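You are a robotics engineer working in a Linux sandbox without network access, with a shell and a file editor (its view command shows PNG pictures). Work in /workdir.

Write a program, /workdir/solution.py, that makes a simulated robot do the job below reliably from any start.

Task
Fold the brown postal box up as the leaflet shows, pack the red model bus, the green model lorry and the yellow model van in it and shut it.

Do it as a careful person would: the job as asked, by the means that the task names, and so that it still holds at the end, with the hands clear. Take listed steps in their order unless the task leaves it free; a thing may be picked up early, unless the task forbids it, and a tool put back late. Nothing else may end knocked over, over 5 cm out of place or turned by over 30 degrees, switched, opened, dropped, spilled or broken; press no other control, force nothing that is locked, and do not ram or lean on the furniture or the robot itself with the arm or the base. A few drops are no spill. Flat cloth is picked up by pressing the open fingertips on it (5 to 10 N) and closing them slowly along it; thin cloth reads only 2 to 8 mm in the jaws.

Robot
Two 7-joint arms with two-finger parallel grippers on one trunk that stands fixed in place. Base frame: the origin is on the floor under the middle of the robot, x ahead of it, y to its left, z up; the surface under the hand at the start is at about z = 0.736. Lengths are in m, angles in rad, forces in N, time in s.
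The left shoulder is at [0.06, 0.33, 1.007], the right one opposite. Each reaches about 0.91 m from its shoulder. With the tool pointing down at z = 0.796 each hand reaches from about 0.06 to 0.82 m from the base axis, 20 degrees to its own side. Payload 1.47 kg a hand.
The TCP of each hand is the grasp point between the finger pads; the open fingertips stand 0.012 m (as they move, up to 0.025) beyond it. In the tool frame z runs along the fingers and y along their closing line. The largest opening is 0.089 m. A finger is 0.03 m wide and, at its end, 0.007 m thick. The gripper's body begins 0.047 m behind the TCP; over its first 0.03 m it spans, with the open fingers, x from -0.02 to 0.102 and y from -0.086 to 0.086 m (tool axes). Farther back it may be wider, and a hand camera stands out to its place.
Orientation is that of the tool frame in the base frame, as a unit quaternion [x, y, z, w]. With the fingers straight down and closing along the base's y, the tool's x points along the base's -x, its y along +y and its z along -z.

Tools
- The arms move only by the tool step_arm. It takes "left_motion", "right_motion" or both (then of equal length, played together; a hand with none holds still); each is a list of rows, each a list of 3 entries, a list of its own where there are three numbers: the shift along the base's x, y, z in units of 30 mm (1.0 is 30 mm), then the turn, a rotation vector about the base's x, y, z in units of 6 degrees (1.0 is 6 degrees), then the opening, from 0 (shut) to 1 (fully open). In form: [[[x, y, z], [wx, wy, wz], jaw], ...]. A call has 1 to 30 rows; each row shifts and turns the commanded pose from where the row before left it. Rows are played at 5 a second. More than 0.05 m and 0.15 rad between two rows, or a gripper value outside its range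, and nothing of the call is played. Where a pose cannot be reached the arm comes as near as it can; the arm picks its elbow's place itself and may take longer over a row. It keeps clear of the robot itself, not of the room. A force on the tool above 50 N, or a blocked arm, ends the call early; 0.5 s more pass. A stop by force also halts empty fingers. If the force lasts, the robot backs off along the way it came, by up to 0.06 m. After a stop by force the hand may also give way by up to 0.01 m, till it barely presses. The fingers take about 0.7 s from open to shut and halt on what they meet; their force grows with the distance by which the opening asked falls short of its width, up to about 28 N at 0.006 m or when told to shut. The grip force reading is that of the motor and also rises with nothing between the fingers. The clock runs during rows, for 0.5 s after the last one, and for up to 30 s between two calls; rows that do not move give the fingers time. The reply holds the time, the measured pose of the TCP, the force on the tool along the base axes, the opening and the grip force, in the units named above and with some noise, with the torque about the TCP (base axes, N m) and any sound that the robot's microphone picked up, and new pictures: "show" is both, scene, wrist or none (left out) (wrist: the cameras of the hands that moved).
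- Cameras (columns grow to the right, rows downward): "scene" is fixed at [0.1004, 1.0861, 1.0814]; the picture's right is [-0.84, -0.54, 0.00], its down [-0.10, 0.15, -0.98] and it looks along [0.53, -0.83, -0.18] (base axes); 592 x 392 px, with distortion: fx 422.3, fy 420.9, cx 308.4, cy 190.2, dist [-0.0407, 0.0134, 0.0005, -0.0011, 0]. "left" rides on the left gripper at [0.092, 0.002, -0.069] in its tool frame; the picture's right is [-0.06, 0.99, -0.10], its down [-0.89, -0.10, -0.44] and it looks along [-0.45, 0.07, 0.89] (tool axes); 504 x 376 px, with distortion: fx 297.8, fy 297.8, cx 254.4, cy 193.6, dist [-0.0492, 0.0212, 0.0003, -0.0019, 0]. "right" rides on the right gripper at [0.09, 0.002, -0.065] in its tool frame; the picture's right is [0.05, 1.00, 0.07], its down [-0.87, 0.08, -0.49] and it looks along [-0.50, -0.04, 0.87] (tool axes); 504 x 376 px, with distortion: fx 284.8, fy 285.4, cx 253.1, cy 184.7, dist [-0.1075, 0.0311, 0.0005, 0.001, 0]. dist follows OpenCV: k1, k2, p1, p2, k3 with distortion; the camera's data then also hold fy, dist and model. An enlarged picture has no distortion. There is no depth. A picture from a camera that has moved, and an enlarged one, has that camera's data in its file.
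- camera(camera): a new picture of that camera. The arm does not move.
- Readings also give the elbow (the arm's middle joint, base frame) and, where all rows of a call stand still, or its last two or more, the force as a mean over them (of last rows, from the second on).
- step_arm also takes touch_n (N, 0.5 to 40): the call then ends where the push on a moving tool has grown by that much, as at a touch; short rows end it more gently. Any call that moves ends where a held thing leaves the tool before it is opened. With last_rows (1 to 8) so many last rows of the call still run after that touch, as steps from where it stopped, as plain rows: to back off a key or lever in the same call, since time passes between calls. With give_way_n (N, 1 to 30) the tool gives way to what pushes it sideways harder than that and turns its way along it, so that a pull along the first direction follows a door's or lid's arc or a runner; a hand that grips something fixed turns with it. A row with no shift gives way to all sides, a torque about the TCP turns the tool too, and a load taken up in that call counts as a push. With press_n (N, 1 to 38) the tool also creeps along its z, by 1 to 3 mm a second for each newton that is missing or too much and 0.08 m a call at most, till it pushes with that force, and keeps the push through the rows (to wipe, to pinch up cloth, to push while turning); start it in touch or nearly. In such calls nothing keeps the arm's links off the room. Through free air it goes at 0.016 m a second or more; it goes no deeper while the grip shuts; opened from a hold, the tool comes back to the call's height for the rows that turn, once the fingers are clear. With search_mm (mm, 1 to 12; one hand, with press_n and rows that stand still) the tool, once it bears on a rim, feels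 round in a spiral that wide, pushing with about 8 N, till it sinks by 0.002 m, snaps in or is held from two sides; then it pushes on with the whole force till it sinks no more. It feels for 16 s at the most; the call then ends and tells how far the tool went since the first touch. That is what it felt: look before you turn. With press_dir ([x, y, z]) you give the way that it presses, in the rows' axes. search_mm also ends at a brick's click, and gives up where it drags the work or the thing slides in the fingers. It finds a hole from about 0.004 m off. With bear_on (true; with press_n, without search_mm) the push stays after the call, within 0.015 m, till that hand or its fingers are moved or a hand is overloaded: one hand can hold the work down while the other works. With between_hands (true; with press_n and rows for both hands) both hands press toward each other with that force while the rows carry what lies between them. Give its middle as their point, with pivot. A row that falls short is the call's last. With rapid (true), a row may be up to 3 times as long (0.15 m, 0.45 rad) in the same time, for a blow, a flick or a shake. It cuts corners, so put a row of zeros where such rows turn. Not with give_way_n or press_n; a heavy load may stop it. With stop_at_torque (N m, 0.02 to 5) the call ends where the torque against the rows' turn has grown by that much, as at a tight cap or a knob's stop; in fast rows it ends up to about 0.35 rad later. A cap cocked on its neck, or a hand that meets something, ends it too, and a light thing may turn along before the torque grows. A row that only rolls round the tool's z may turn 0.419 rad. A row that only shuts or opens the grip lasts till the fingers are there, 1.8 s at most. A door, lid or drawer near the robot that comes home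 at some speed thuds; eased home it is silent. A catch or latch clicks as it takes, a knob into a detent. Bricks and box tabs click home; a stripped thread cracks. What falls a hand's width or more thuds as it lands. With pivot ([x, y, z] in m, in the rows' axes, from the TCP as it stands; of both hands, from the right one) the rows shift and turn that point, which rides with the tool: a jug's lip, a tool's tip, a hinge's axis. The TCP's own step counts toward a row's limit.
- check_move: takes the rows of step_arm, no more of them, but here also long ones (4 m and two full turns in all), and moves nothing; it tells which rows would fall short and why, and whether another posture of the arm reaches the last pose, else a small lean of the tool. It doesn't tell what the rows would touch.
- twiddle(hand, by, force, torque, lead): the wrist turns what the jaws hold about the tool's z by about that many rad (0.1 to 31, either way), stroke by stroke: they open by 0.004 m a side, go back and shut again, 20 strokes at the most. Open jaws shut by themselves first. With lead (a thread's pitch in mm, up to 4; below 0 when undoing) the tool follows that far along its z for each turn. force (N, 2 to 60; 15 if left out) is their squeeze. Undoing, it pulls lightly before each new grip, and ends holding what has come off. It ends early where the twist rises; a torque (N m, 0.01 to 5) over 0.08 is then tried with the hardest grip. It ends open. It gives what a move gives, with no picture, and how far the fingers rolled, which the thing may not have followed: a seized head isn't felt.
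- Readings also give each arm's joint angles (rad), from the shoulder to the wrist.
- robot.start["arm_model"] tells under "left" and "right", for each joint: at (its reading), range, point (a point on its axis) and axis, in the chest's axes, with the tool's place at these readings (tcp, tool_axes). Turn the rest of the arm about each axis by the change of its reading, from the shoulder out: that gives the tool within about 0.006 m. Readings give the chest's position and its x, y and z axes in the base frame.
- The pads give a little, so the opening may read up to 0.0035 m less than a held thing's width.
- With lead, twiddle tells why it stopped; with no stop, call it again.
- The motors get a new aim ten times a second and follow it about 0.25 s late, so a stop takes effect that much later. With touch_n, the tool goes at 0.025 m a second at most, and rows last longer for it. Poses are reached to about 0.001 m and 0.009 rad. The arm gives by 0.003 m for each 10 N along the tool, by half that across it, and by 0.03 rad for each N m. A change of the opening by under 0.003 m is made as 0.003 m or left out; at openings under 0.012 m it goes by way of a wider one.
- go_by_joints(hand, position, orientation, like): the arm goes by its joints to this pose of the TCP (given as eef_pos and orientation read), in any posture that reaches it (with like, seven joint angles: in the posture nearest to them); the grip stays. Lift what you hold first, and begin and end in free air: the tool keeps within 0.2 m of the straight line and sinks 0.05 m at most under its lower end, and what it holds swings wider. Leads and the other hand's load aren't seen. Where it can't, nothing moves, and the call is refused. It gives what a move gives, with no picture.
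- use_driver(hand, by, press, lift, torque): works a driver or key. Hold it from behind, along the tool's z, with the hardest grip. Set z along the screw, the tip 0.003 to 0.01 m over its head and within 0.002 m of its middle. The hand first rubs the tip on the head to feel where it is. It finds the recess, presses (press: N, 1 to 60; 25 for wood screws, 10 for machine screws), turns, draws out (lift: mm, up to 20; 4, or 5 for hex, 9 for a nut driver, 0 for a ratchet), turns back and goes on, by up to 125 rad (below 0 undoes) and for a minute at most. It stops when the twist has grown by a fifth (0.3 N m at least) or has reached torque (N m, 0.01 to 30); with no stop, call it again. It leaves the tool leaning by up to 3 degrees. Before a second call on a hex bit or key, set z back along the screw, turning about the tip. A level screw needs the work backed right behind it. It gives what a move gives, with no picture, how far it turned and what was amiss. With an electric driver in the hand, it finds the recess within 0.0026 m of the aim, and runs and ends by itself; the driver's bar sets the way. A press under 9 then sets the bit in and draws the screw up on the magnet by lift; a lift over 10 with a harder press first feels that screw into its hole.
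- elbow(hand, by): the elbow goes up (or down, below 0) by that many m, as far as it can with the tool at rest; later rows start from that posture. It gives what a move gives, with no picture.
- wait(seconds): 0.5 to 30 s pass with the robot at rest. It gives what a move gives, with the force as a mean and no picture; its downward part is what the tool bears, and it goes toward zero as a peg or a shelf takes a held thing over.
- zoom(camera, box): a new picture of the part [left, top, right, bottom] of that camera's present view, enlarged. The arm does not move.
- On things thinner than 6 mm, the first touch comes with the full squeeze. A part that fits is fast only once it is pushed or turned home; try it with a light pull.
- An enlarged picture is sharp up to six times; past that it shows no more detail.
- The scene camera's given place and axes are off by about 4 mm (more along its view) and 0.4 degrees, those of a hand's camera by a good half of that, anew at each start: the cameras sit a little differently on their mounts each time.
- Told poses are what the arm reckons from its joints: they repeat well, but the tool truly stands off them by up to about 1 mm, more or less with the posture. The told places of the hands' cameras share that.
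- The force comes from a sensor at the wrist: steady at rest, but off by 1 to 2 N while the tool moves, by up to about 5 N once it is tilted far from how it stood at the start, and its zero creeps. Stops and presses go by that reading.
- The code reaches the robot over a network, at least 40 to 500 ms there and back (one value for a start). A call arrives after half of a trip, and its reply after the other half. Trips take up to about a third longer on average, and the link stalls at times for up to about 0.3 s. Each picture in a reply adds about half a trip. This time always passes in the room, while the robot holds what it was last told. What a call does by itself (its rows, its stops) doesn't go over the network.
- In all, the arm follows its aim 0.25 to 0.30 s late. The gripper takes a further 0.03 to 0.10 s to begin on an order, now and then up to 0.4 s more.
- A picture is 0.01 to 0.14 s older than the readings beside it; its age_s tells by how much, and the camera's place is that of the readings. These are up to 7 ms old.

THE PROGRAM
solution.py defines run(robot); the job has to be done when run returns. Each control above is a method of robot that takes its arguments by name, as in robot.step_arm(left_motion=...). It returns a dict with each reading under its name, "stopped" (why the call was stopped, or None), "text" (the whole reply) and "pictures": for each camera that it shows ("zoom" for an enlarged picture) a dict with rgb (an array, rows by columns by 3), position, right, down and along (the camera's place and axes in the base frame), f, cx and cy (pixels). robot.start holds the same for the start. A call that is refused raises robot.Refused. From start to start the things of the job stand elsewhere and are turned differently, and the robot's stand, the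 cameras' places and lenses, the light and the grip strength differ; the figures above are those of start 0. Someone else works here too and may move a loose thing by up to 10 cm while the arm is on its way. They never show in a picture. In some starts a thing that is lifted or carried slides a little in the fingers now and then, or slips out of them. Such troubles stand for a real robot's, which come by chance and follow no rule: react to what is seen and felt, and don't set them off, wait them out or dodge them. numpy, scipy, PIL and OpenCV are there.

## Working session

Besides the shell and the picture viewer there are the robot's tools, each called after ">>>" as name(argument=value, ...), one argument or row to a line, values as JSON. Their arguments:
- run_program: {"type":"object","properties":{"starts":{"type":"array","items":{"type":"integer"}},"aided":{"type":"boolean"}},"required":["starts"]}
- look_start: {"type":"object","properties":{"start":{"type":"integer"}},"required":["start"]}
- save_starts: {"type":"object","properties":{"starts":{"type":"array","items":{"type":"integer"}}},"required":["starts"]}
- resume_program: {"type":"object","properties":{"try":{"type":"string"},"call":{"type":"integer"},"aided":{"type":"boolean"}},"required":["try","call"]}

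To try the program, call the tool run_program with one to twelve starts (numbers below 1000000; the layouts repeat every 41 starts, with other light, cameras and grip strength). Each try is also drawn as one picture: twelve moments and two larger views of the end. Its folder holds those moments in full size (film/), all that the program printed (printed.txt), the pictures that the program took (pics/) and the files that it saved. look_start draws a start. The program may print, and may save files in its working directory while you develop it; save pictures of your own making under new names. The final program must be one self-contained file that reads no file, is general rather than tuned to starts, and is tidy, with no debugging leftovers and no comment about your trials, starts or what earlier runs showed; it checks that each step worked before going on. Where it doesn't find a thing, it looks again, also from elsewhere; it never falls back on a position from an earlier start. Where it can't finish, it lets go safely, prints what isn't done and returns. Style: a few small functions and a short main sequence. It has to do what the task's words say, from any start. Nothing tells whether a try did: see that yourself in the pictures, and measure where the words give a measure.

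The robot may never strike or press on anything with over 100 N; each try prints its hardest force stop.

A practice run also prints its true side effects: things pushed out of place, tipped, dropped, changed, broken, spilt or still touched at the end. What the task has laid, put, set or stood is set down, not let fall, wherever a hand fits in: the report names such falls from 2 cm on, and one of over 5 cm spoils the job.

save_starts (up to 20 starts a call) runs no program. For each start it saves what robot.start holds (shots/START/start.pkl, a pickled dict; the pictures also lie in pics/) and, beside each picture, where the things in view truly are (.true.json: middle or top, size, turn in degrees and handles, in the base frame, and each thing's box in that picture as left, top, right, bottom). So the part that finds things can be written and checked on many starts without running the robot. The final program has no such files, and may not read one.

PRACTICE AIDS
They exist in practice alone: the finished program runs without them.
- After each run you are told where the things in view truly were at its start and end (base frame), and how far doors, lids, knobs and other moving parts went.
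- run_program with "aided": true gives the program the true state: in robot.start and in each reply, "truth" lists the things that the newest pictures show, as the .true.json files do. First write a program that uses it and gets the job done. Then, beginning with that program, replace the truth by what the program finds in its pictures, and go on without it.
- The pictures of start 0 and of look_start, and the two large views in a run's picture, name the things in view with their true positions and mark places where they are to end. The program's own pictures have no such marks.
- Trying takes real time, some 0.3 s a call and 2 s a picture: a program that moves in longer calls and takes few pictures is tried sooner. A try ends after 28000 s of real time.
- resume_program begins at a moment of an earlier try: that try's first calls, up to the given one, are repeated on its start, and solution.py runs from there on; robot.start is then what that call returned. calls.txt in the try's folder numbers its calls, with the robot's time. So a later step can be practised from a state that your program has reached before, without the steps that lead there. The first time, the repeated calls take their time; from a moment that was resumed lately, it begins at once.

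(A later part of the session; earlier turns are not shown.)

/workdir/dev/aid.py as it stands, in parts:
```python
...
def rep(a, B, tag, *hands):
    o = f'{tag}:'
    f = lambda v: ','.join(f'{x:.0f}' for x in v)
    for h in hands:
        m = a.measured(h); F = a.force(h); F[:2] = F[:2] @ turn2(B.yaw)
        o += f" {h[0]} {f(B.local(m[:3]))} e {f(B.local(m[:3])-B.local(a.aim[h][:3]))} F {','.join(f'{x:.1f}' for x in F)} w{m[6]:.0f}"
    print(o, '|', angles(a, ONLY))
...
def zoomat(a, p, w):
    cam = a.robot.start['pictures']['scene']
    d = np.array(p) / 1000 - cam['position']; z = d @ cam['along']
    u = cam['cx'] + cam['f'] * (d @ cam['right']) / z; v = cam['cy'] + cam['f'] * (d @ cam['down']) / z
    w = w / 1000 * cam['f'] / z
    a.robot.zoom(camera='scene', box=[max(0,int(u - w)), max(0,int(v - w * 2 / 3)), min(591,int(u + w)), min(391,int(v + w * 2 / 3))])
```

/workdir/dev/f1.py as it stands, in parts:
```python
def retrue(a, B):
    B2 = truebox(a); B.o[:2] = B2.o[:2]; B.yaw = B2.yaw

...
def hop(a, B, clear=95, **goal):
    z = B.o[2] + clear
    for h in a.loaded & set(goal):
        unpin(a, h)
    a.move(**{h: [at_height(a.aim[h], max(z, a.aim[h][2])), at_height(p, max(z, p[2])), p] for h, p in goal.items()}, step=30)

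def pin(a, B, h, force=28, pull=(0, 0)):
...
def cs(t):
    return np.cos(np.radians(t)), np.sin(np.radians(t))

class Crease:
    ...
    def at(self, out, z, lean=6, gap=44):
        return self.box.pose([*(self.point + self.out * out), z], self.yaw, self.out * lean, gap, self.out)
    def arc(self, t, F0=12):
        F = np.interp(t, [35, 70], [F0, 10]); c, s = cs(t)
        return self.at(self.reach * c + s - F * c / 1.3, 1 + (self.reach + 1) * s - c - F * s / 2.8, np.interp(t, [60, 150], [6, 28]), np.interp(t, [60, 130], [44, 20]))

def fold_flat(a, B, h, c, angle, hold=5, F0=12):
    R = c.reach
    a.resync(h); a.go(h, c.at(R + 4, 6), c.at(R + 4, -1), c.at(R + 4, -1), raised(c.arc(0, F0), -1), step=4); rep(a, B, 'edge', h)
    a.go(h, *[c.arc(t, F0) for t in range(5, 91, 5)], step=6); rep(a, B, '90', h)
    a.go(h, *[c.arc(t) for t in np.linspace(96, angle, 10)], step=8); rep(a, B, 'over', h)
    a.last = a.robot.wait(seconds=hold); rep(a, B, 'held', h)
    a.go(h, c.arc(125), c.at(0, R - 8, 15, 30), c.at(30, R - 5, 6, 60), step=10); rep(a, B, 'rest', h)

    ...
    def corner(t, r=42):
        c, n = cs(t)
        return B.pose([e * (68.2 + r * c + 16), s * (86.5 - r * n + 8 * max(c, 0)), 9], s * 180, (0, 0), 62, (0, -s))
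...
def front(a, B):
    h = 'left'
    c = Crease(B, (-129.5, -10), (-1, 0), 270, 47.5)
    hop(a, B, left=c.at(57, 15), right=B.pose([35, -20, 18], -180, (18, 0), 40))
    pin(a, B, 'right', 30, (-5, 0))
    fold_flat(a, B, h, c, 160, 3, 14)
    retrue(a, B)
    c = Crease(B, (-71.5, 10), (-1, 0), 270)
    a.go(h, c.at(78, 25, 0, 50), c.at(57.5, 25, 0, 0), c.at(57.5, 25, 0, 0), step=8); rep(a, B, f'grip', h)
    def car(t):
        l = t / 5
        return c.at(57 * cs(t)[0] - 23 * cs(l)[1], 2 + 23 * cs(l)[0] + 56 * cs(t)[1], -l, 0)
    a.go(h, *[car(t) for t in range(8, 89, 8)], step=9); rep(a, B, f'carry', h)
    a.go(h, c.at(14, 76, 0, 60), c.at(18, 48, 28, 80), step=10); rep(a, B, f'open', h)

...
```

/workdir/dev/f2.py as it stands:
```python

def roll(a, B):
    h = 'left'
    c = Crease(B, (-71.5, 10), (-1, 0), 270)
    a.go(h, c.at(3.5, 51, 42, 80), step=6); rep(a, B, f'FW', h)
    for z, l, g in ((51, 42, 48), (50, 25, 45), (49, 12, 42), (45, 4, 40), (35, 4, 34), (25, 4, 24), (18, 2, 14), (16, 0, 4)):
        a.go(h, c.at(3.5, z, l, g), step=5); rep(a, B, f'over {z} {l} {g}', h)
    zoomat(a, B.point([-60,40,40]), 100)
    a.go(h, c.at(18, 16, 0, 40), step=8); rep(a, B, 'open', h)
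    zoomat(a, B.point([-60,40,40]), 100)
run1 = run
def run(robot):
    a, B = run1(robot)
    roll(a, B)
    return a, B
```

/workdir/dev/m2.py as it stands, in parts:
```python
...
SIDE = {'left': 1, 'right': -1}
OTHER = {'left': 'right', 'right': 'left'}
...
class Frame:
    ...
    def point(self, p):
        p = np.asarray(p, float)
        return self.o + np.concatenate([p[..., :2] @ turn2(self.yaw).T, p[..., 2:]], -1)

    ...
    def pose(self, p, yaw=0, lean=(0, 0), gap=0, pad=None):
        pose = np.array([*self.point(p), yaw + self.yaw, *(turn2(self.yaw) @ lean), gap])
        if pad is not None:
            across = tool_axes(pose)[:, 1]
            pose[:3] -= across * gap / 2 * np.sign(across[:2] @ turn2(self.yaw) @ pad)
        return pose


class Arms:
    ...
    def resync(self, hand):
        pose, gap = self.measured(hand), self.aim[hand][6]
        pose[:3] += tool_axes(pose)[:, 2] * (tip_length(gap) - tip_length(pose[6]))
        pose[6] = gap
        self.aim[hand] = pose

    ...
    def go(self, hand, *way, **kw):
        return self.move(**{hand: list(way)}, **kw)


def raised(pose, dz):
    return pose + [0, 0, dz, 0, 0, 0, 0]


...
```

```bash
cd /workdir && ./lg 3 3 0.7
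```

```text
runs/024_start4
[5] pin: r -2,-38,7 e 6,4,12 F -0.5,-2.6,26.1 w63 |  box 470 114 2.5
[6] edge: l 1,114,3 e 1,8,2 F -0.0,13.1,5.6 w46 |  box 470 114 2.5
[7] 90: l 1,72,53 e 1,1,1 F 0.9,2.7,0.9 w33 | LS=88 box 470 114 2.7
[8] over: l 1,45,30 e 1,6,3 F -3.6,11.4,10.1 w22 | LS=144 LFE=-17 LBE=-17 box 470 114 2.7
[9] held: l 1,42,29 e 1,3,2 F -1.7,7.0,8.4 w21 | LS=147 LFE=-30 LBE=-30 box 470 113 2.7
[10] rest: l 1,87,49 e 1,0,-0 F 0.4,-0.4,-0.5 w60 | LS=86 LFE=-13 LBE=-13 box 470 113 2.7
[12] pinch: l -46,79,9 e 0,-0,-0 F -0.5,0.6,-0.8 w17 | LS=89 LFE=160 LBE=-13 box 470 114 2.7
[13] open: l -90,67,9 e -0,-1,0 F 0.2,-0.0,-0.6 w88 | LS=86 LFE=85 LBE=-13 box 468 113 4.0
[15] pinch: l 46,80,9 e 0,1,-0 F 2.4,2.3,-0.3 w15 | LS=90 LFE=85 LBE=160 box 468 113 3.6
[16] open: l 90,68,9 e -0,-0,-0 F 0.7,-0.0,-0.5 w88 | LS=86 LFE=85 LBE=85 box 469 113 3.1
[17]    ! stopped in row 4 (right hand): the held thing left the tool; the commanded pose is now the measured one
[22] pin: l 0,39,7 e 7,1,12 F -0.9,4.8,28.7 w64 | LS=86 LFE=85 LBE=84 box 469 113 3.1
[23] edge: r 1,-114,3 e 1,-8,2 F -4.3,-13.1,9.3 w46 | LS=86 LFE=85 LBE=84 box 469 113 3.1
[24] 90: r 1,-72,55 e 1,-1,2 F -1.3,-2.9,4.8 w34 | LS=86 RS=88 LFE=85 LBE=84 box 470 113 3.1
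[25] over: r 1,-43,24 e 1,-6,3 F -3.4,-13.2,9.7 w23 | LS=86 RS=150 LFE=85 RFE=-36 LBE=84 RBE=-36 box 470 113 3.3
[26] held: r 1,-38,24 e 1,-0,3 F 0.5,-4.1,6.0 w21 | LS=86 RS=156 LFE=85 RFE=-63 LBE=84 RBE=-63 box 470 113 3.4
[27] rest: r -0,-87,48 e -0,-0,-1 F 0.2,0.1,0.3 w60 | LS=86 RS=91 LFE=85 RFE=-33 LBE=84 RBE=-33 box 470 113 3.3
[29] pinch: r -46,-80,9 e -0,-0,0 F -0.6,-0.5,-0.2 w17 | LS=86 RS=89 LFE=85 RFE=159 LBE=84 RBE=-33 box 470 113 3.3
[30] open: r -90,-68,9 e 0,-0,-0 F -0.0,-0.3,-0.2 w88 | LS=86 RS=89 LFE=85 RFE=84 LBE=84 RBE=-33 box 470 113 3.3
[32] pinch: r 46,-79,9 e 0,0,-0 F 1.2,-0.5,-0.1 w17 | LS=86 RS=89 LFE=85 RFE=84 LBE=84 RBE=159 box 470 113 3.3
[33] open: r 90,-68,9 e -0,0,-0 F 0.1,0.1,0.5 w88 | LS=86 RS=88 LFE=85 RFE=84 LBE=84 RBE=84 box 470 113 3.3
[34]    ! stopped in row 2 (left hand): the held thing left the tool; the commanded pose is now the measured one
[39] pin: r 35,-20,7 e 11,6,13 F 6.1,1.1,28.1 w43 | LS=86 RS=88 LFE=85 RFE=84 LBE=84 RBE=83 box 470 113 3.1
[40] edge: l -154,-10,3 e -10,-0,1 F -21.2,2.2,17.4 w48 | LS=86 RS=88 LFE=85 RFE=84 LBE=84 RBE=83 box 470 113 3.1
[41] 90: l -115,-10,49 e -1,-0,-1 F -3.6,0.6,1.6 w35 | LS=86 RS=88 LFE=84 RFE=84 LBE=84 RBE=83 FW=5 WT=12 IW=68 box 472 114 2.7
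[42] over: l -84,-10,22 e -0,-0,-0 F -1.9,-0.7,2.4 w19 | LS=86 RS=88 LFE=84 RFE=84 LBE=84 RBE=83 WT=10 IW=151 box 472 114 2.7
[43] held: l -84,-10,22 e -1,-0,-0 F -1.4,-0.6,2.3 w19 | LS=86 RS=88 LFE=84 RFE=84 LBE=84 RBE=83 WT=9 IW=152 box 472 114 2.7
[44] rest: l -130,-10,45 e -0,0,-1 F -0.0,-0.1,-0.8 w60 | LS=86 RS=88 LFE=84 RFE=84 LBE=84 RBE=83 WT=2 IW=87 box 471 114 2.9
[45] grip: l -130,9,24 e -1,-1,-1 F -1.1,-1.8,-0.1 w3 | LS=86 RS=88 LFE=84 RFE=84 LBE=84 RBE=83 WT=1 IW=89 box 471 113 2.7
[46] carry: l -67,10,80 e -1,-0,1 F -3.0,-0.8,4.1 w3 | LS=85 RS=87 LFE=89 RFE=89 LBE=84 RBE=83 FW=88 WT=-2 IW=23 box 471 114 2.7
[47] open: l -55,9,66 e -1,-1,-0 F -2.3,-0.8,4.1 w81 | LS=86 RS=87 LFE=89 RFE=86 LBE=84 RBE=83 FW=34 WT=5 IW=118 box 471 114 2.7
[48] FW: l -46,9,77 e -1,-1,-1 F -2.2,-0.8,3.5 w81 | LS=88 RS=88 LFE=108 RFE=104 LBE=84 RBE=83 FW=53 WT=5 IW=116 box 471 114 2.7
[49] over 51 42 48: l -57,10,67 e 0,0,-0 F -1.7,0.5,3.9 w49 | LS=88 RS=89 LFE=92 RFE=86 LBE=84 RBE=83 FW=51 WT=5 IW=114 box 471 114 2.7
[50] over 50 25 45: l -54,10,59 e 0,-0,-1 F -0.9,0.6,2.8 w45 | LS=88 RS=89 LFE=94 RFE=88 LBE=84 RBE=83 FW=53 WT=5 IW=114 box 471 114 2.7
[51] over 49 12 42: l -54,9,53 e 0,-1,-1 F -0.8,-0.5,3.3 w44 | LS=88 RS=89 LFE=96 RFE=90 LBE=84 RBE=83 FW=55 WT=5 IW=114 box 471 114 2.7
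[52] over 45 4 40: l -55,9,46 e -0,-1,0 F -2.0,0.4,5.1 w42 | LS=90 RS=90 LFE=101 RFE=94 LBE=84 RBE=83 FW=59 WT=5 IW=115 box 471 114 2.7
[53] over 35 4 34: l -57,9,37 e 1,-1,1 F -0.4,1.2,4.7 w36 | LS=92 RS=91 LFE=110 RFE=89 LBE=84 RBE=83 FW=67 WT=5 IW=114 box 471 114 2.7
[54] over 25 4 24: l -56,9,32 e 7,-1,6 F 5.1,2.6,14.3 w30 | LS=91 RS=91 LFE=99 RFE=89 LBE=84 RBE=83 FW=64 WT=5 IW=114 box 471 114 2.7
[55] over 18 2 14: l -57,8,28 e 11,-2,10 F 9.5,2.5,21.3 w32 | LS=91 RS=91 LFE=97 RFE=89 LBE=84 RBE=83 FW=64 WT=5 IW=114 box 471 114 2.7
[56] over 16 0 4: l -59,8,27 e 14,-2,11 F 14.8,3.3,20.8 w33 | LS=91 RS=91 LFE=90 RFE=89 LBE=84 RBE=83 FW=63 WT=5 IW=114 box 471 114 2.7
[58] open: l -71,9,16 e -1,-1,0 F -3.2,-1.4,4.2 w46 | LS=90 RS=91 LFE=92 RFE=89 LBE=84 RBE=83 FW=46 WT=6 IW=117 box 470 114 2.9
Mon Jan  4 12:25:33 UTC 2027
```

View /workdir/tmp/a.png

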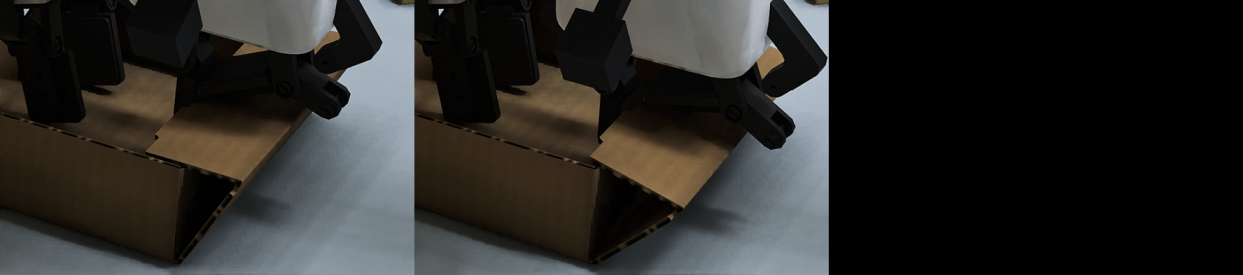

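```bash
cd /workdir && python3 - <<'E'
s=open('dev/f1.py').read()
s=s.replace("a.go(h, c.at(14, 76, 0, 60), c.at(18, 48, 28, 80), step=10)","a.go(h, c.at(10, 80, -10, 50), c.at(50, 70, 10, 80), c.at(50, 36, 20, 80), step=12)")
open('dev/f1.py','w').write(s)
s=open('dev/f2.py').read()
s=s.replace("a.go(h, c.at(3.5, 51, 42, 80), step=6)","a.go(h, c.at(32, 38, 22, 80), c.at(16, 47, 30, 80), c.at(3.5, 51, 42, 80), step=6)")
open('dev/f2.py','w').write(s)
E
./mk "m2 aid f1 f2" 024 46
```

```text
024_start4
```

>>> resume_program(
  try="024_start4",
  call=46,
  aided=true,
)

```text
start 4: the program ran to its end; ended at 162 s after 13 calls; force stops 0; side effects: flat box is still touched; flat box inner is still touched; picture: runs/025_start4/film.png
truly, at the start (base frame, m): brown postal box middle [0.47, 0.114, 0.745], turned -87.0 degrees; red model bus middle [0.377, -0.203, 0.763], turned 48.0 degrees; brown postal box inside top [0.471, 0.114, 0.747], turned -87.0 degrees; green model lorry middle [0.431, -0.237, 0.764], turned -119.0 degrees; yellow model van middle [0.509, -0.253, 0.763], turned -168.0 degrees; model board middle [0.449, -0.241, 0.748], turned 50.0 degrees; brown postal box front wall middle [0.373, 0.109, 0.745], turned to -0.0 degrees (shut 90.0, open 0.0); brown postal box wall top middle [0.344, 0.108, 0.745], turned to -0.0 degrees (shut 90.0, open 0.0); brown postal box inner wall middle [0.315, 0.107, 0.745], turned to -0.0 degrees (shut 90.0, open 0.0); brown postal box right front ear middle [0.377, -0.002, 0.745], turned to -0.0 degrees (shut 90.0, open 0.0); brown postal box right side middle [0.475, 0.002, 0.745], turned to -0.0 degrees (shut 90.0, open 0.0); brown postal box left front ear middle [0.367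, 0.221, 0.745], turned to -0.0 degrees (shut 90.0, open 0.0); brown postal box left side middle [0.465, 0.226, 0.745], turned to -0.0 degrees (shut 90.0, open 0.0); brown postal box right back ear middle [0.571, 0.006, 0.745], turned to 0.0 degrees (shut 90.0, open 0.0); brown postal box back wall middle [0.567, 0.118, 0.745], turned to -0.0 degrees (shut 90.0, open 0.0); brown postal box left back ear middle [0.561, 0.23, 0.745], turned to 0.0 degrees (shut 90.0, open 0.0)
truly, at the end (base frame, m): brown postal box middle [0.471, 0.114, 0.745], turned -87.0 degrees; red model bus middle [0.377, -0.203, 0.763], turned 48.0 degrees; brown postal box inside top [0.472, 0.114, 0.747], turned -87.0 degrees; green model lorry middle [0.431, -0.237, 0.764], turned -119.0 degrees; yellow model van middle [0.509, -0.253, 0.763], turned -168.0 degrees; brown postal box inner wall middle [0.413, 0.111, 0.778], turned to 117.4 degrees (shut 90.0, open 0.0); brown postal box front wall middle [0.399, 0.11, 0.771], turned to 89.4 degrees (shut 90.0, open 0.0); brown postal box wall top middle [0.401, 0.11, 0.799], turned to 40.0 degrees (shut 90.0, open 0.0); brown postal box right back ear middle [0.545, 0.058, 0.772], turned to 83.4 degrees (shut 90.0, open 0.0); brown postal box left front ear middle [0.399, 0.169, 0.772], turned to 89.5 degrees (shut 90.0, open 0.0); brown postal box back wall middle [0.568, 0.118, 0.745], turned to 0.0 degrees (shut 90.0, open 0.0); brown postal box right front ear middle [0.405, 0.052, 0.772], turned to 89.5 degrees (shut 90.0, open 0.0); brown postal box right side middle [0.475, 0.026, 0.771], turned to 87.6 degrees (shut 90.0, open 0.0); brown postal box left back ear middle [0.539, 0.176, 0.772], turned to 84.4 degrees (shut 90.0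, open 0.0); brown postal box left side middle [0.466, 0.201, 0.771], turned to 87.5 degrees (shut 90.0, open 0.0); brown postal box lid middle [0.66, 0.123, 0.745], turned to -0.0 degrees (shut 90.0, open 0.0)
truly, parts that move: brown postal box front wall turns from 90 (shut) to 0 (open) degrees: -0 at the start, -0 to 90.5 on the way, 89.4 at the end; brown postal box wall top turns from 90 (shut) to 0 (open) degrees: -0 at the start, -1.8 to 50.6 on the way, 40 at the end; brown postal box inner wall turns from 90 (shut) to 0 (open) degrees: -0 at the start, -0 to 152.3 on the way, 117.4 at the end; brown postal box right front ear turns from 90 (shut) to 0 (open) degrees: -0 at the start, -62.9 to 159.3 on the way, 89.5 at the end; brown postal box right side turns from 90 (shut) to 0 (open) degrees: -0 at the start, -0 to 156.1 on the way, 87.6 at the end; brown postal box left front ear turns from 90 (shut) to 0 (open) degrees: -0 at the start, -29.8 to 159.6 on the way, 89.5 at the end; brown postal box left side turns from 90 (shut) to 0 (open) degrees: -0 at the start, -0 to 147.3 on the way, 87.5 at the end; brown postal box right back ear turns from 90 (shut) to 0 (open) degrees: 0 at the start, -62.9 to 159.2 on the way, 83.4 at the end
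```

```bash
cd /workdir && ./lg 2 2 0.7 | sed 's/LBE=8. RBE=8. //'
```

```text
runs/025_start4
[46] carry: l -67,10,80 e -1,-0,1 F -3.0,-0.8,4.1 w3 | LS=85 RS=87 LFE=89 RFE=89 FW=88 WT=-2 IW=23 box 471 114 2.7
[47] open: l -84,10,49 e -0,-0,-1 F -0.1,0.0,-0.1 w80 | LS=85 RS=87 LFE=85 RFE=84 FW=42 WT=1 IW=70 box 471 114 2.7
[48] FW: l -46,9,77 e -1,-1,-1 F -1.7,-0.3,-1.1 w80 | LS=84 RS=86 LFE=89 RFE=89 FW=86 WT=1 IW=70 box 471 114 2.7
[49] over 51 42 48: l -57,9,66 e -0,-1,-1 F -2.2,0.5,1.0 w48 | LS=84 RS=86 LFE=89 RFE=89 FW=87 WT=1 IW=70 box 471 114 2.7
[50] over 50 25 45: l -55,10,58 e 0,-0,-1 F -1.6,-0.4,0.6 w46 | LS=84 RS=86 LFE=89 RFE=89 FW=88 WT=2 IW=81 box 471 114 2.7
[51] over 49 12 42: l -55,10,52 e -0,-0,-1 F -1.6,-0.2,-0.8 w41 | LS=84 RS=86 LFE=89 RFE=89 FW=88 WT=4 IW=95 box 471 114 2.7
[52] over 45 4 40: l -55,9,46 e -0,-1,-1 F -0.3,0.4,1.3 w40 | LS=84 RS=86 LFE=89 RFE=90 FW=89 WT=5 IW=106 box 471 114 2.7
[53] over 35 4 34: l -58,9,36 e 0,-1,-0 F 0.5,-0.7,1.9 w36 | LS=84 RS=86 LFE=90 RFE=90 FW=89 WT=6 IW=120 box 471 114 2.7
[54] over 25 4 24: l -60,9,31 e 3,-1,5 F -1.1,4.0,15.7 w27 | LS=85 RS=86 LFE=90 RFE=90 FW=90 WT=15 IW=125 box 471 114 2.7
[55] over 18 2 14: l -63,9,25 e 5,-1,7 F 0.1,4.9,21.4 w21 | LS=86 RS=86 LFE=90 RFE=90 FW=90 WT=29 IW=126 box 471 114 2.7
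[56] over 16 0 4: l -68,9,21 e 5,-1,5 F 5.5,3.4,13.7 w13 | LS=87 RS=87 LFE=90 RFE=90 FW=90 WT=48 IW=124 box 471 114 2.7
[58] open: l -70,10,15 e -0,-0,-1 F 0.9,0.5,1.2 w40 | LS=88 RS=88 LFE=90 RFE=90 FW=89 WT=40 IW=117 box 471 114 2.9
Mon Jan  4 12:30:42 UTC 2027
```

View /workdir/tmp/a.png

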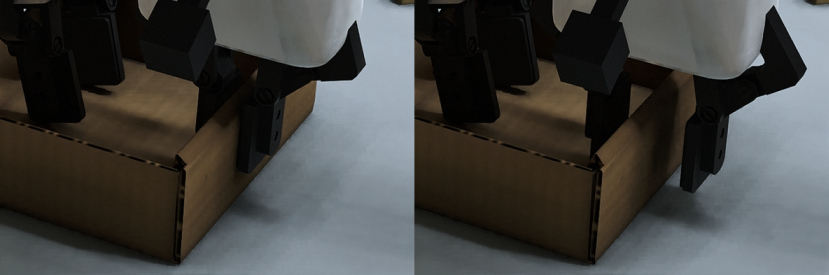

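```bash
cd /workdir && python3 - <<'E'
s=open('dev/f2.py').read()
s=s.replace("((51, 42, 48), (50, 25, 45), (49, 12, 42), (45, 4, 40), (35, 4, 34), (25, 4, 24), (18, 2, 14), (16, 0, 4))","((51, 42, 48), (48, 12, 44), (37, 2, 40), (27, 2, 34), (19, 2, 23), (15, 0, 10), (15, 0, 0), (9, 0, 0), (3, 0, 0))").replace("c.at(3.5, z, l, g)","c.at(2.5 if g else -3.5, z, l, g)")
open('dev/f2.py','w').write(s)
E
./mk "m2 aid f1 f2" 024 46
```

```text
024_start4
```

>>> resume_program(
  try="024_start4",
  call=46,
  aided=true,
)

```text
start 4: the program ran to its end; ended at 163 s after 14 calls; force stops 0; side effects: flat box is still touched; flat box inner is still touched; picture: runs/026_start4/film.png
truly, at the start (base frame, m): brown postal box middle [0.47, 0.114, 0.745], turned -87.0 degrees; red model bus middle [0.377, -0.203, 0.763], turned 48.0 degrees; brown postal box inside top [0.471, 0.114, 0.747], turned -87.0 degrees; green model lorry middle [0.431, -0.237, 0.764], turned -119.0 degrees; yellow model van middle [0.509, -0.253, 0.763], turned -168.0 degrees; model board middle [0.449, -0.241, 0.748], turned 50.0 degrees; brown postal box front wall middle [0.373, 0.109, 0.745], turned to -0.0 degrees (shut 90.0, open 0.0); brown postal box wall top middle [0.344, 0.108, 0.745], turned to -0.0 degrees (shut 90.0, open 0.0); brown postal box inner wall middle [0.315, 0.107, 0.745], turned to -0.0 degrees (shut 90.0, open 0.0); brown postal box right front ear middle [0.377, -0.002, 0.745], turned to -0.0 degrees (shut 90.0, open 0.0); brown postal box right side middle [0.475, 0.002, 0.745], turned to -0.0 degrees (shut 90.0, open 0.0); brown postal box left front ear middle [0.367, 0.221, 0.745], turned to -0.0 degrees (shut 90.0, open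 0.0); brown postal box left side middle [0.465, 0.226, 0.745], turned to -0.0 degrees (shut 90.0, open 0.0); brown postal box right back ear middle [0.571, 0.006, 0.745], turned to 0.0 degrees (shut 90.0, open 0.0); brown postal box back wall middle [0.567, 0.118, 0.745], turned to -0.0 degrees (shut 90.0, open 0.0); brown postal box left back ear middle [0.561, 0.23, 0.745], turned to 0.0 degrees (shut 90.0, open 0.0)
truly, at the end (base frame, m): brown postal box middle [0.471, 0.114, 0.745], turned -87.0 degrees; red model bus middle [0.377, -0.203, 0.763], turned 48.0 degrees; brown postal box inside top [0.472, 0.114, 0.747], turned -87.0 degrees; green model lorry middle [0.431, -0.237, 0.764], turned -119.0 degrees; yellow model van middle [0.509, -0.253, 0.763], turned -168.0 degrees; brown postal box inner wall middle [0.413, 0.111, 0.778], turned to 114.2 degrees (shut 90.0, open 0.0); brown postal box front wall middle [0.399, 0.11, 0.771], turned to 89.1 degrees (shut 90.0, open 0.0); brown postal box wall top middle [0.401, 0.11, 0.799], turned to 42.7 degrees (shut 90.0, open 0.0); brown postal box right back ear middle [0.545, 0.058, 0.772], turned to 83.4 degrees (shut 90.0, open 0.0); brown postal box left front ear middle [0.399, 0.168, 0.772], turned to 89.5 degrees (shut 90.0, open 0.0); brown postal box back wall middle [0.568, 0.118, 0.745], turned to 0.0 degrees (shut 90.0, open 0.0); brown postal box right front ear middle [0.405, 0.052, 0.772], turned to 89.5 degrees (shut 90.0, open 0.0); brown postal box right side middle [0.475, 0.026, 0.771], turned to 87.8 degrees (shut 90.0, open 0.0); brown postal box left back ear middle [0.539, 0.176, 0.772], turned to 84.4 degrees (shut 90.0, open 0.0); brown postal box left side middle [0.466, 0.201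, 0.771], turned to 87.8 degrees (shut 90.0, open 0.0); brown postal box lid middle [0.66, 0.123, 0.745], turned to -0.0 degrees (shut 90.0, open 0.0)
truly, parts that move: brown postal box front wall turns from 90 (shut) to 0 (open) degrees: -0 at the start, -0 to 90.6 on the way, 89.1 at the end; brown postal box wall top turns from 90 (shut) to 0 (open) degrees: -0 at the start, -1.8 to 59.8 on the way, 42.7 at the end; brown postal box inner wall turns from 90 (shut) to 0 (open) degrees: -0 at the start, -0 to 126.9 on the way, 114.2 at the end; brown postal box right front ear turns from 90 (shut) to 0 (open) degrees: -0 at the start, -0 to 90 on the way, 89.5 at the end; brown postal box right side turns from 90 (shut) to 0 (open) degrees: -0 at the start, -0 to 87.8 on the way, 87.8 at the end; brown postal box left front ear turns from 90 (shut) to 0 (open) degrees: -0 at the start, -0 to 90 on the way, 89.5 at the end; brown postal box left side turns from 90 (shut) to 0 (open) degrees: -0 at the start, -0 to 87.8 on the way, 87.8 at the end; brown postal box right back ear turns from 90 (shut) to 0 (open) degrees: 0 at the start, 0 to 83.4 on the way, 83.4 at the end
```

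```bash
cd /workdir && ./lg 2 2 0.7 | sed 's/LBE=8. RBE=8. //'
```

```text
runs/026_start4
[46] carry: l -67,10,80 e -1,-0,1 F -3.0,-0.8,4.1 w3 | LS=85 RS=87 LFE=89 RFE=89 FW=88 WT=-2 IW=23 box 471 114 2.7
[47] open: l -84,10,49 e -0,-0,-1 F 0.1,0.4,0.0 w80 | LS=85 RS=87 LFE=85 RFE=84 FW=42 WT=1 IW=68 box 471 114 2.7
[48] FW: l -46,9,77 e -0,-1,-1 F -2.2,-0.7,-1.5 w80 | LS=84 RS=86 LFE=89 RFE=89 FW=87 WT=1 IW=68 box 471 114 2.7
[49] over 51 42 48: l -56,9,67 e -0,-1,-0 F -1.7,-0.1,1.2 w49 | LS=84 RS=86 LFE=89 RFE=89 FW=89 WT=1 IW=68 box 471 114 2.7
[50] over 48 12 44: l -53,10,51 e -0,0,-2 F -1.6,0.3,-0.4 w43 | LS=84 RS=86 LFE=90 RFE=90 FW=89 WT=4 IW=95 box 471 114 2.7
[51] over 37 2 40: l -54,9,37 e 0,-1,-1 F -0.2,-0.5,2.0 w40 | LS=84 RS=86 LFE=90 RFE=90 FW=90 WT=6 IW=116 box 471 114 2.7
[52] over 27 2 34: l -57,9,29 e 0,-1,1 F -1.2,-0.0,7.4 w34 | LS=85 RS=86 LFE=90 RFE=90 FW=90 WT=10 IW=124 box 471 114 2.7
[53] over 19 2 23: l -60,9,24 e 3,-1,4 F 2.0,3.0,12.1 w28 | LS=86 RS=86 LFE=90 RFE=90 FW=90 WT=19 IW=127 box 471 114 2.7
[54] over 15 0 10: l -64,9,18 e 5,-1,3 F 4.5,0.9,8.4 w19 | LS=87 RS=87 LFE=90 RFE=90 FW=90 WT=38 IW=126 box 471 114 2.7
[55] over 15 0 0: l -69,9,14 e -1,-1,-1 F -2.0,0.4,5.1 w9 | LS=88 RS=88 LFE=90 RFE=90 FW=91 WT=56 IW=123 box 471 114 2.7
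[56] over 9 0 0: l -69,9,14 e -1,-1,5 F -8.8,5.7,23.3 w9 | LS=88 RS=88 LFE=90 RFE=90 FW=90 WT=58 IW=121 box 471 114 2.7
[57] over 3 0 0: l -69,9,14 e -1,-1,11 F -14.7,8.2,41.7 w9 | LS=88 RS=88 LFE=90 RFE=90 FW=90 WT=60 IW=120 box 471 114 2.7
[59] open: l -69,10,15 e 0,-0,-1 F 1.5,0.4,0.0 w40 | LS=88 RS=88 LFE=90 RFE=90 FW=89 WT=43 IW=115 box 471 114 2.7
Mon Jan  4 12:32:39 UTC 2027
```

```bash
cd /workdir && cat > dev/f2.py <<'E'

def roll(a, B):
    h = 'left'
    c = Crease(B, (-71.5, 38), (-1, 0), 270)
    a.go(h, c.at(50, 36, 20, 80), step=15)
    a.go(h, c.at(32, 38, 22, 80), c.at(16, 47, 30, 80), c.at(3.5, 51, 38, 80), c.at(3, 51, 38, 48), c.at(2.5, 48, 12, 44), c.at(2.5, 37, 2, 42), c.at(2.5, 27, 2, 36), step=7); rep(a, B, f'FW', h)
    a.go(h, c.at(2, 21, 2, 24), c.at(1.5, 16, 0, 12), c.at(1.5, 16, 0, 12), step=4); rep(a, B, f'down', h)
    top = lambda z: B.pose([-66, -55, z], -180, (0, -20), 0)
    hop(a, B, 85, right=top(68)); rep(a, B, 'above', h, 'right')
    a.go('right', top(58), step=5)
    for f in (12, 22):
        a.go('right', *[a.aim['right']] * 2, press_n=f, bear_on=True, press_dir=[0, 0, -1]); rep(a, B, 'press', h, 'right')
    a.loaded.add('right')
    a.go(h, c.at(-3.5, 16, 0, 0), c.at(-3.5, 16, 0, 0), step=4); rep(a, B, f'pinch', h, 'right')
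    zoomat(a, B.point([-60,40,40]), 100)
    a.go(h, c.at(18, 16, 0, 50), step=8); rep(a, B, 'open', h, 'right')
    hop(a, B, left=B.pose([0, 100, 150], 180), right=B.pose([0, -150, 150], -180)); rep(a, B, 'free')
    zoomat(a, B.point([-30,0,40]), 130)
run1 = run
def run(robot):
    a, B = run1(robot)
    roll(a, B)
    return a, B
E
./mk "m2 aid f1 f2" 024 46
```

```text
024_start4
```

>>> resume_program(
  try="024_start4",
  call=46,
  aided=true,
)

```text
start 4: the program ran to its end; ended at 175 s after 17 calls; force stops 0; side effects: none; picture: runs/027_start4/film.png
truly, at the start (base frame, m): brown postal box middle [0.47, 0.114, 0.745], turned -87.0 degrees; red model bus middle [0.377, -0.203, 0.763], turned 48.0 degrees; brown postal box inside top [0.471, 0.114, 0.747], turned -87.0 degrees; green model lorry middle [0.431, -0.237, 0.764], turned -119.0 degrees; yellow model van middle [0.509, -0.253, 0.763], turned -168.0 degrees; model board middle [0.449, -0.241, 0.748], turned 50.0 degrees; brown postal box front wall middle [0.373, 0.109, 0.745], turned to -0.0 degrees (shut 90.0, open 0.0); brown postal box wall top middle [0.344, 0.108, 0.745], turned to -0.0 degrees (shut 90.0, open 0.0); brown postal box inner wall middle [0.315, 0.107, 0.745], turned to -0.0 degrees (shut 90.0, open 0.0); brown postal box right front ear middle [0.377, -0.002, 0.745], turned to -0.0 degrees (shut 90.0, open 0.0); brown postal box right side middle [0.475, 0.002, 0.745], turned to -0.0 degrees (shut 90.0, open 0.0); brown postal box left front ear middle [0.367, 0.221, 0.745], turned to -0.0 degrees (shut 90.0, open 0.0); brown postal box left side middle [0.465, 0.226, 0.745], turned to -0.0 degrees (shut 90.0, open 0.0); brown postal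 box right back ear middle [0.571, 0.006, 0.745], turned to 0.0 degrees (shut 90.0, open 0.0); brown postal box back wall middle [0.567, 0.118, 0.745], turned to -0.0 degrees (shut 90.0, open 0.0); brown postal box left back ear middle [0.561, 0.23, 0.745], turned to 0.0 degrees (shut 90.0, open 0.0)
truly, at the end (base frame, m): brown postal box middle [0.47, 0.117, 0.745], turned -87.0 degrees; red model bus middle [0.377, -0.203, 0.763], turned 48.0 degrees; brown postal box inside top [0.472, 0.117, 0.747], turned -87.0 degrees; green model lorry middle [0.431, -0.237, 0.764], turned -119.0 degrees; yellow model van middle [0.509, -0.253, 0.763], turned -168.0 degrees; brown postal box left side middle [0.466, 0.205, 0.771], turned to 86.3 degrees (shut 90.0, open 0.0); brown postal box right side middle [0.474, 0.03, 0.771], turned to 88.3 degrees (shut 90.0, open 0.0); brown postal box left back ear middle [0.538, 0.18, 0.773], turned to 84.1 degrees (shut 90.0, open 0.0); brown postal box left front ear middle [0.396, 0.172, 0.773], turned to 84.7 degrees (shut 90.0, open 0.0); brown postal box inner wall middle [0.39, 0.113, 0.801], turned to 70.4 degrees (shut 90.0, open 0.0); brown postal box right back ear middle [0.545, 0.062, 0.772], turned to 83.1 degrees (shut 90.0, open 0.0); brown postal box right front ear middle [0.403, 0.055, 0.772], turned to 86.1 degrees (shut 90.0, open 0.0); brown postal box wall top middle [0.367, 0.112, 0.789], turned to 36.4 degrees (shut 90.0, open 0.0); brown postal box front wall middle [0.383, 0.112, 0.766], turned to 52.0 degrees (shut 90.0, open 0.0); brown postal box back wall middle [0.567, 0.122, 0.745], turned to 0.2 degrees (shut 90.0, open 0.0); brown postal box left lid wing middle [0.657, 0.228, 0.745], turned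 to 0.0 degrees (shut 90.0, open 0.0)
truly, parts that move: brown postal box front wall turns from 90 (shut) to 0 (open) degrees: -0 at the start, -0 to 90.5 on the way, 52 at the end; brown postal box wall top turns from 90 (shut) to 0 (open) degrees: -0 at the start, -1.8 to 68.6 on the way, 36.4 at the end; brown postal box inner wall turns from 90 (shut) to 0 (open) degrees: -0 at the start, -0 to 125.7 on the way, 70.4 at the end; brown postal box right front ear turns from 90 (shut) to 0 (open) degrees: -0 at the start, -0 to 90.1 on the way, 86.1 at the end; brown postal box right side turns from 90 (shut) to 0 (open) degrees: -0 at the start, -0 to 88.3 on the way, 88.3 at the end; brown postal box left front ear turns from 90 (shut) to 0 (open) degrees: -0 at the start, -0 to 90 on the way, 84.7 at the end; brown postal box left side turns from 90 (shut) to 0 (open) degrees: -0 at the start, -0 to 88.3 on the way, 86.3 at the end; brown postal box right back ear turns from 90 (shut) to 0 (open) degrees: 0 at the start, 0 to 83.4 on the way, 83.1 at the end
```

```bash
cd /workdir && ./lg 2 2 0.7 | sed 's/LBE=8. RBE=8. //'
```

```text
runs/027_start4
[46] carry: l -67,10,80 e -1,-0,1 F -3.0,-0.8,4.1 w3 | LS=85 RS=87 LFE=89 RFE=89 FW=88 WT=-2 IW=23 box 471 114 2.7
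[47] open: l -84,10,48 e -0,-0,-1 F 0.2,0.3,0.0 w80 | LS=85 RS=87 LFE=85 RFE=84 FW=42 WT=1 IW=69 box 471 114 2.7
[49] FW: l -55,37,28 e 1,-1,0 F -1.2,0.9,4.8 w37 | LS=85 RS=85 LFE=90 RFE=90 FW=90 WT=10 IW=124 box 471 114 2.7
[50] down: l -63,38,20 e 4,-0,4 F 0.0,2.8,13.1 w22 | LS=86 RS=87 LFE=90 RFE=90 FW=90 WT=32 IW=126 box 471 114 2.7
[51]    ! stopped in row 5 (right hand): the held thing left the tool; the commanded pose is now the measured one
[53] above: l -66,38,16 e 1,-0,-0 F 0.0,0.4,0.8 w13 r -66,-55,68 e -0,0,-0 F -0.3,-0.8,0.1 w0 | LS=88 RS=88 LFE=90 RFE=90 FW=90 WT=51 IW=122 box 471 114 2.7
[55] press: l -67,38,16 e 0,0,-0 F 0.5,1.4,0.0 w13 r -64,-55,58 e 2,-0,0 F -1.9,-3.4,10.1 w0 | LS=88 RS=88 LFE=90 RFE=90 FW=90 WT=52 IW=121 box 471 114 2.9
[56]    ! stopped in row 2 (left hand): the held thing left the tool; the commanded pose is now the measured one
[57] press: l -66,38,16 e -0,1,-0 F 0.2,-0.1,-0.4 w12 r -63,-54,58 e 3,1,-0 F -1.7,-3.2,14.2 w0 | LS=88 RS=88 LFE=90 RFE=90 FW=90 WT=58 IW=118 box 472 115 2.7
[58] pinch: l -68,38,16 e 0,-0,-0 F 1.4,-1.9,1.2 w9 r -63,-54,57 e 3,1,-1 F -2.9,-6.6,22.6 w0 | LS=88 RS=88 LFE=90 RFE=90 FW=90 WT=65 IW=114 box 472 115 2.7
[60] open: l -65,38,16 e -0,0,-0 F -0.1,0.4,-0.3 w50 r -62,-54,57 e 4,1,-1 F -2.0,-6.0,21.3 w0 | LS=88 RS=88 LFE=90 RFE=90 FW=90 WT=69 IW=110 box 472 115 2.7
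[62] free: | LS=86 RS=88 LFE=85 RFE=86 FW=52 WT=36 IW=70 box 470 117 2.7
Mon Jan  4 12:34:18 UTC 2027
```

```bash
cd /workdir && python3 - <<'E'
s=open('dev/f2.py').read()
s=s.replace("for f in (12, 22):","for f in (30, 30, 36, 36):").replace("[a.aim['right']] * 2","[a.aim['right']] * 8")
open('dev/f2.py','w').write(s)
E
./mk "m2 aid f1 f2" 024 46
```

```text
024_start4
```

>>> resume_program(
  try="024_start4",
  call=46,
  aided=true,
)

```text
start 4: the program ran to its end; ended at 183 s after 19 calls; force stops 0; side effects: none; picture: runs/028_start4/film.png
truly, at the start (base frame, m): brown postal box middle [0.47, 0.114, 0.745], turned -87.0 degrees; red model bus middle [0.377, -0.203, 0.763], turned 48.0 degrees; brown postal box inside top [0.471, 0.114, 0.747], turned -87.0 degrees; green model lorry middle [0.431, -0.237, 0.764], turned -119.0 degrees; yellow model van middle [0.509, -0.253, 0.763], turned -168.0 degrees; model board middle [0.449, -0.241, 0.748], turned 50.0 degrees; brown postal box front wall middle [0.373, 0.109, 0.745], turned to -0.0 degrees (shut 90.0, open 0.0); brown postal box wall top middle [0.344, 0.108, 0.745], turned to -0.0 degrees (shut 90.0, open 0.0); brown postal box inner wall middle [0.315, 0.107, 0.745], turned to -0.0 degrees (shut 90.0, open 0.0); brown postal box right front ear middle [0.377, -0.002, 0.745], turned to -0.0 degrees (shut 90.0, open 0.0); brown postal box right side middle [0.475, 0.002, 0.745], turned to -0.0 degrees (shut 90.0, open 0.0); brown postal box left front ear middle [0.367, 0.221, 0.745], turned to -0.0 degrees (shut 90.0, open 0.0); brown postal box left side middle [0.465, 0.226, 0.745], turned to -0.0 degrees (shut 90.0, open 0.0); brown postal box right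 back ear middle [0.571, 0.006, 0.745], turned to 0.0 degrees (shut 90.0, open 0.0); brown postal box back wall middle [0.567, 0.118, 0.745], turned to -0.0 degrees (shut 90.0, open 0.0); brown postal box left back ear middle [0.561, 0.23, 0.745], turned to 0.0 degrees (shut 90.0, open 0.0)
truly, at the end (base frame, m): brown postal box middle [0.473, 0.115, 0.745], turned -87.0 degrees; red model bus middle [0.377, -0.203, 0.763], turned 48.0 degrees; brown postal box inside top [0.475, 0.115, 0.747], turned -87.0 degrees; green model lorry middle [0.431, -0.237, 0.764], turned -119.0 degrees; yellow model van middle [0.509, -0.253, 0.763], turned -168.0 degrees; brown postal box left side middle [0.469, 0.202, 0.771], turned to 89.1 degrees (shut 90.0, open 0.0); brown postal box right side middle [0.477, 0.028, 0.771], turned to 89.1 degrees (shut 90.0, open 0.0); brown postal box left front ear middle [0.402, 0.169, 0.771], turned to 89.6 degrees (shut 90.0, open 0.0); brown postal box left back ear middle [0.541, 0.177, 0.771], turned to 84.3 degrees (shut 90.0, open 0.0); brown postal box wall top middle [0.405, 0.112, 0.797], turned to 85.6 degrees (shut 90.0, open 0.0); brown postal box inner wall middle [0.408, 0.112, 0.772], turned to 93.6 degrees (shut 90.0, open 0.0); brown postal box right front ear middle [0.407, 0.054, 0.771], turned to 89.6 degrees (shut 90.0, open 0.0); brown postal box right back ear middle [0.547, 0.06, 0.771], turned to 83.3 degrees (shut 90.0, open 0.0); brown postal box front wall middle [0.401, 0.111, 0.771], turned to 89.4 degrees (shut 90.0, open 0.0); brown postal box back wall middle [0.57, 0.12, 0.745], turned to -0.1 degrees (shut 90.0, open 0.0); brown postal box left lid wing middle [0.66, 0.225, 0.745], turned to 0.0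 degrees (shut 90.0, open 0.0)
truly, parts that move: brown postal box front wall turns from 90 (shut) to 0 (open) degrees: -0 at the start, -0 to 90.6 on the way, 89.4 at the end; brown postal box wall top turns from 90 (shut) to 0 (open) degrees: -0 at the start, -1.8 to 86.7 on the way, 85.6 at the end; brown postal box inner wall turns from 90 (shut) to 0 (open) degrees: -0 at the start, -0 to 127.3 on the way, 93.6 at the end; brown postal box right front ear turns from 90 (shut) to 0 (open) degrees: -0 at the start, -0 to 90.1 on the way, 89.6 at the end; brown postal box right side turns from 90 (shut) to 0 (open) degrees: -0 at the start, -0 to 89.1 on the way, 89.1 at the end; brown postal box left front ear turns from 90 (shut) to 0 (open) degrees: -0 at the start, -0 to 90.1 on the way, 89.6 at the end; brown postal box left side turns from 90 (shut) to 0 (open) degrees: -0 at the start, -0 to 89.1 on the way, 89.1 at the end; brown postal box right back ear turns from 90 (shut) to 0 (open) degrees: 0 at the start, 0 to 83.4 on the way, 83.3 at the end
```

```bash
cd /workdir && ./lg 2 2 0.7 | sed 's/LBE=8. RBE=8. //' | tail -n +6
```

```text
[51] down: l -62,37,23 e 5,-1,7 F -0.2,3.0,15.6 w23 | LS=86 RS=86 LFE=90 RFE=90 FW=90 WT=28 IW=126 box 471 114 2.7
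[52]    ! stopped in row 4 (right hand): the held thing left the tool; the commanded pose is now the measured one
[54] above: l -66,37,19 e 0,0,-0 F 0.3,0.3,-0.8 w14 r -66,-55,69 e -0,0,1 F 0.2,-0.4,-0.4 w0 | LS=88 RS=88 LFE=90 RFE=90 FW=90 WT=49 IW=122 box 472 114 2.9
[56] press: l -66,37,19 e -1,-0,-0 F -1.7,1.9,-0.5 w12 r -64,-54,56 e 2,1,-2 F -5.4,-9.9,28.8 w0 | LS=88 RS=88 LFE=90 RFE=90 FW=90 WT=69 IW=107 box 472 114 2.9
[57] press: l -66,37,19 e -1,-0,0 F -1.6,1.8,-0.6 w12 r -64,-54,56 e 2,1,-2 F -5.4,-9.9,28.8 w0 | LS=88 RS=88 LFE=90 RFE=90 FW=90 WT=69 IW=107 box 472 114 2.9
[58] press: l -66,37,19 e -1,-0,0 F -0.7,1.8,-0.6 w12 r -64,-54,56 e 2,1,-2 F -8.0,-12.2,35.8 w0 | LS=88 RS=88 LFE=90 RFE=90 FW=90 WT=69 IW=107 box 472 115 2.9
[59] press: l -66,37,19 e -1,-0,0 F -0.4,1.9,-0.6 w12 r -64,-54,56 e 2,1,-2 F -7.2,-11.9,37.2 w0 | LS=88 RS=88 LFE=90 RFE=90 FW=90 WT=69 IW=107 box 473 115 2.9
[60]    ! heard: click, click
[60] pinch: l -67,37,18 e 1,-1,2 F 2.6,1.1,2.1 w10 r -63,-54,55 e 3,1,-3 F -6.1,-10.4,34.5 w0 | LS=89 RS=89 LFE=90 RFE=90 FW=90 WT=80 IW=100 box 473 115 2.7
[62] open: l -65,38,17 e -0,0,1 F -0.2,0.4,-0.3 w50 r -63,-54,55 e 3,1,-3 F -6.1,-10.9,35.4 w0 | LS=89 RS=89 LFE=90 RFE=90 FW=91 WT=87 IW=94 box 473 115 2.7
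[64] free: | LS=89 RS=89 LFE=90 RFE=90 FW=89 WT=86 IW=94 box 473 115 2.7
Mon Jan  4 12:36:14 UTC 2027
```

```bash
cd /workdir
tail -1 runs/028*/calls.txt; cat > dev/f3.py <<'E'

def wing(a, B, h):
    s = SIDE[h]
    c = Crease(B, (205, s * 82), (0, s), s * 180, 43)
    hop(a, B, **{h: c.at(52, 15), OTHER[h]: B.pose([195, -s * 30, 18], -s * 270, (0, -s * 16), 60)})
    pin(a, B, OTHER[h], 26, (0, 4 * s))
    fold_flat(a, B, h, c, 168)

def back(a, B):
    h = 'left'
    c = Crease(B, (255.7, 0), (1, 0), 270, 42.3)
    hop(a, B, left=c.at(51, 15), right=B.pose([0, -30, 18], -270, (0, -20), 50))
    pin(a, B, 'right', 28, (4, 0))
    R = c.reach
    a.resync(h); a.go(h, c.at(R + 4, 6), c.at(R + 4, -1), c.at(R + 4, -1), raised(c.arc(0, 11), -1), step=4); rep(a, B, 'edge', h)
    a.go(h, *[c.arc(t, 11) for t in range(5, 46, 5)], step=6); rep(a, B, '45', h)
    a.go(h, *[c.arc(t) for t in range(50, 121, 7)], step=8); rep(a, B, 'over', h)
    a.go(h, c.at(0, 52, 10, 40), c.at(32, 48, 6, 60), c.at(32, 20, 6, 60), step=10); rep(a, B, 'rest', h)
    retrue(a, B)
    a.go(h, c.at(0, 24, 0, 0), c.at(0, 24, 0, 0), step=8); rep(a, B, f'grip', h)
    c = Crease(B, (71.5, 0), (1, 0), 270)
    def car(t):
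        l = t / 5
        return c.at(184.2 * cs(t)[0] - 22.5 * cs(l)[1], 1.5 + 22.5 * cs(l)[0] + 184.2 * cs(t)[1], -l, 0)
    for t in (30, 60, 90):
        a.go(h, *[car(u) for u in range(t - 25, t + 1, 5)], step=20); rep(a, B, f'carry', h)
    a.last = a.robot.wait(seconds=4)
    zoomat(a, B.point([50,0,90]), 220)
    a.go(h, c.at(20, 210, -10, 60), c.at(40, 240, 0, 60), step=12); rep(a, B, f'open', h)
    zoomat(a, B.point([50,0,90]), 220)

run2 = run
def run(robot):
    global ONLY
    a, B = run2(robot)
    ONLY = ('BW', 'LID', 'FL', 'LW', 'RW')
    wing(a, B, 'left'); wing(a, B, 'right'); back(a, B)
    return a, B
E
./mk "m2 aid f1 f2 f3" 028 65
```

```text
65 182.6 s zoom
028_start4
```

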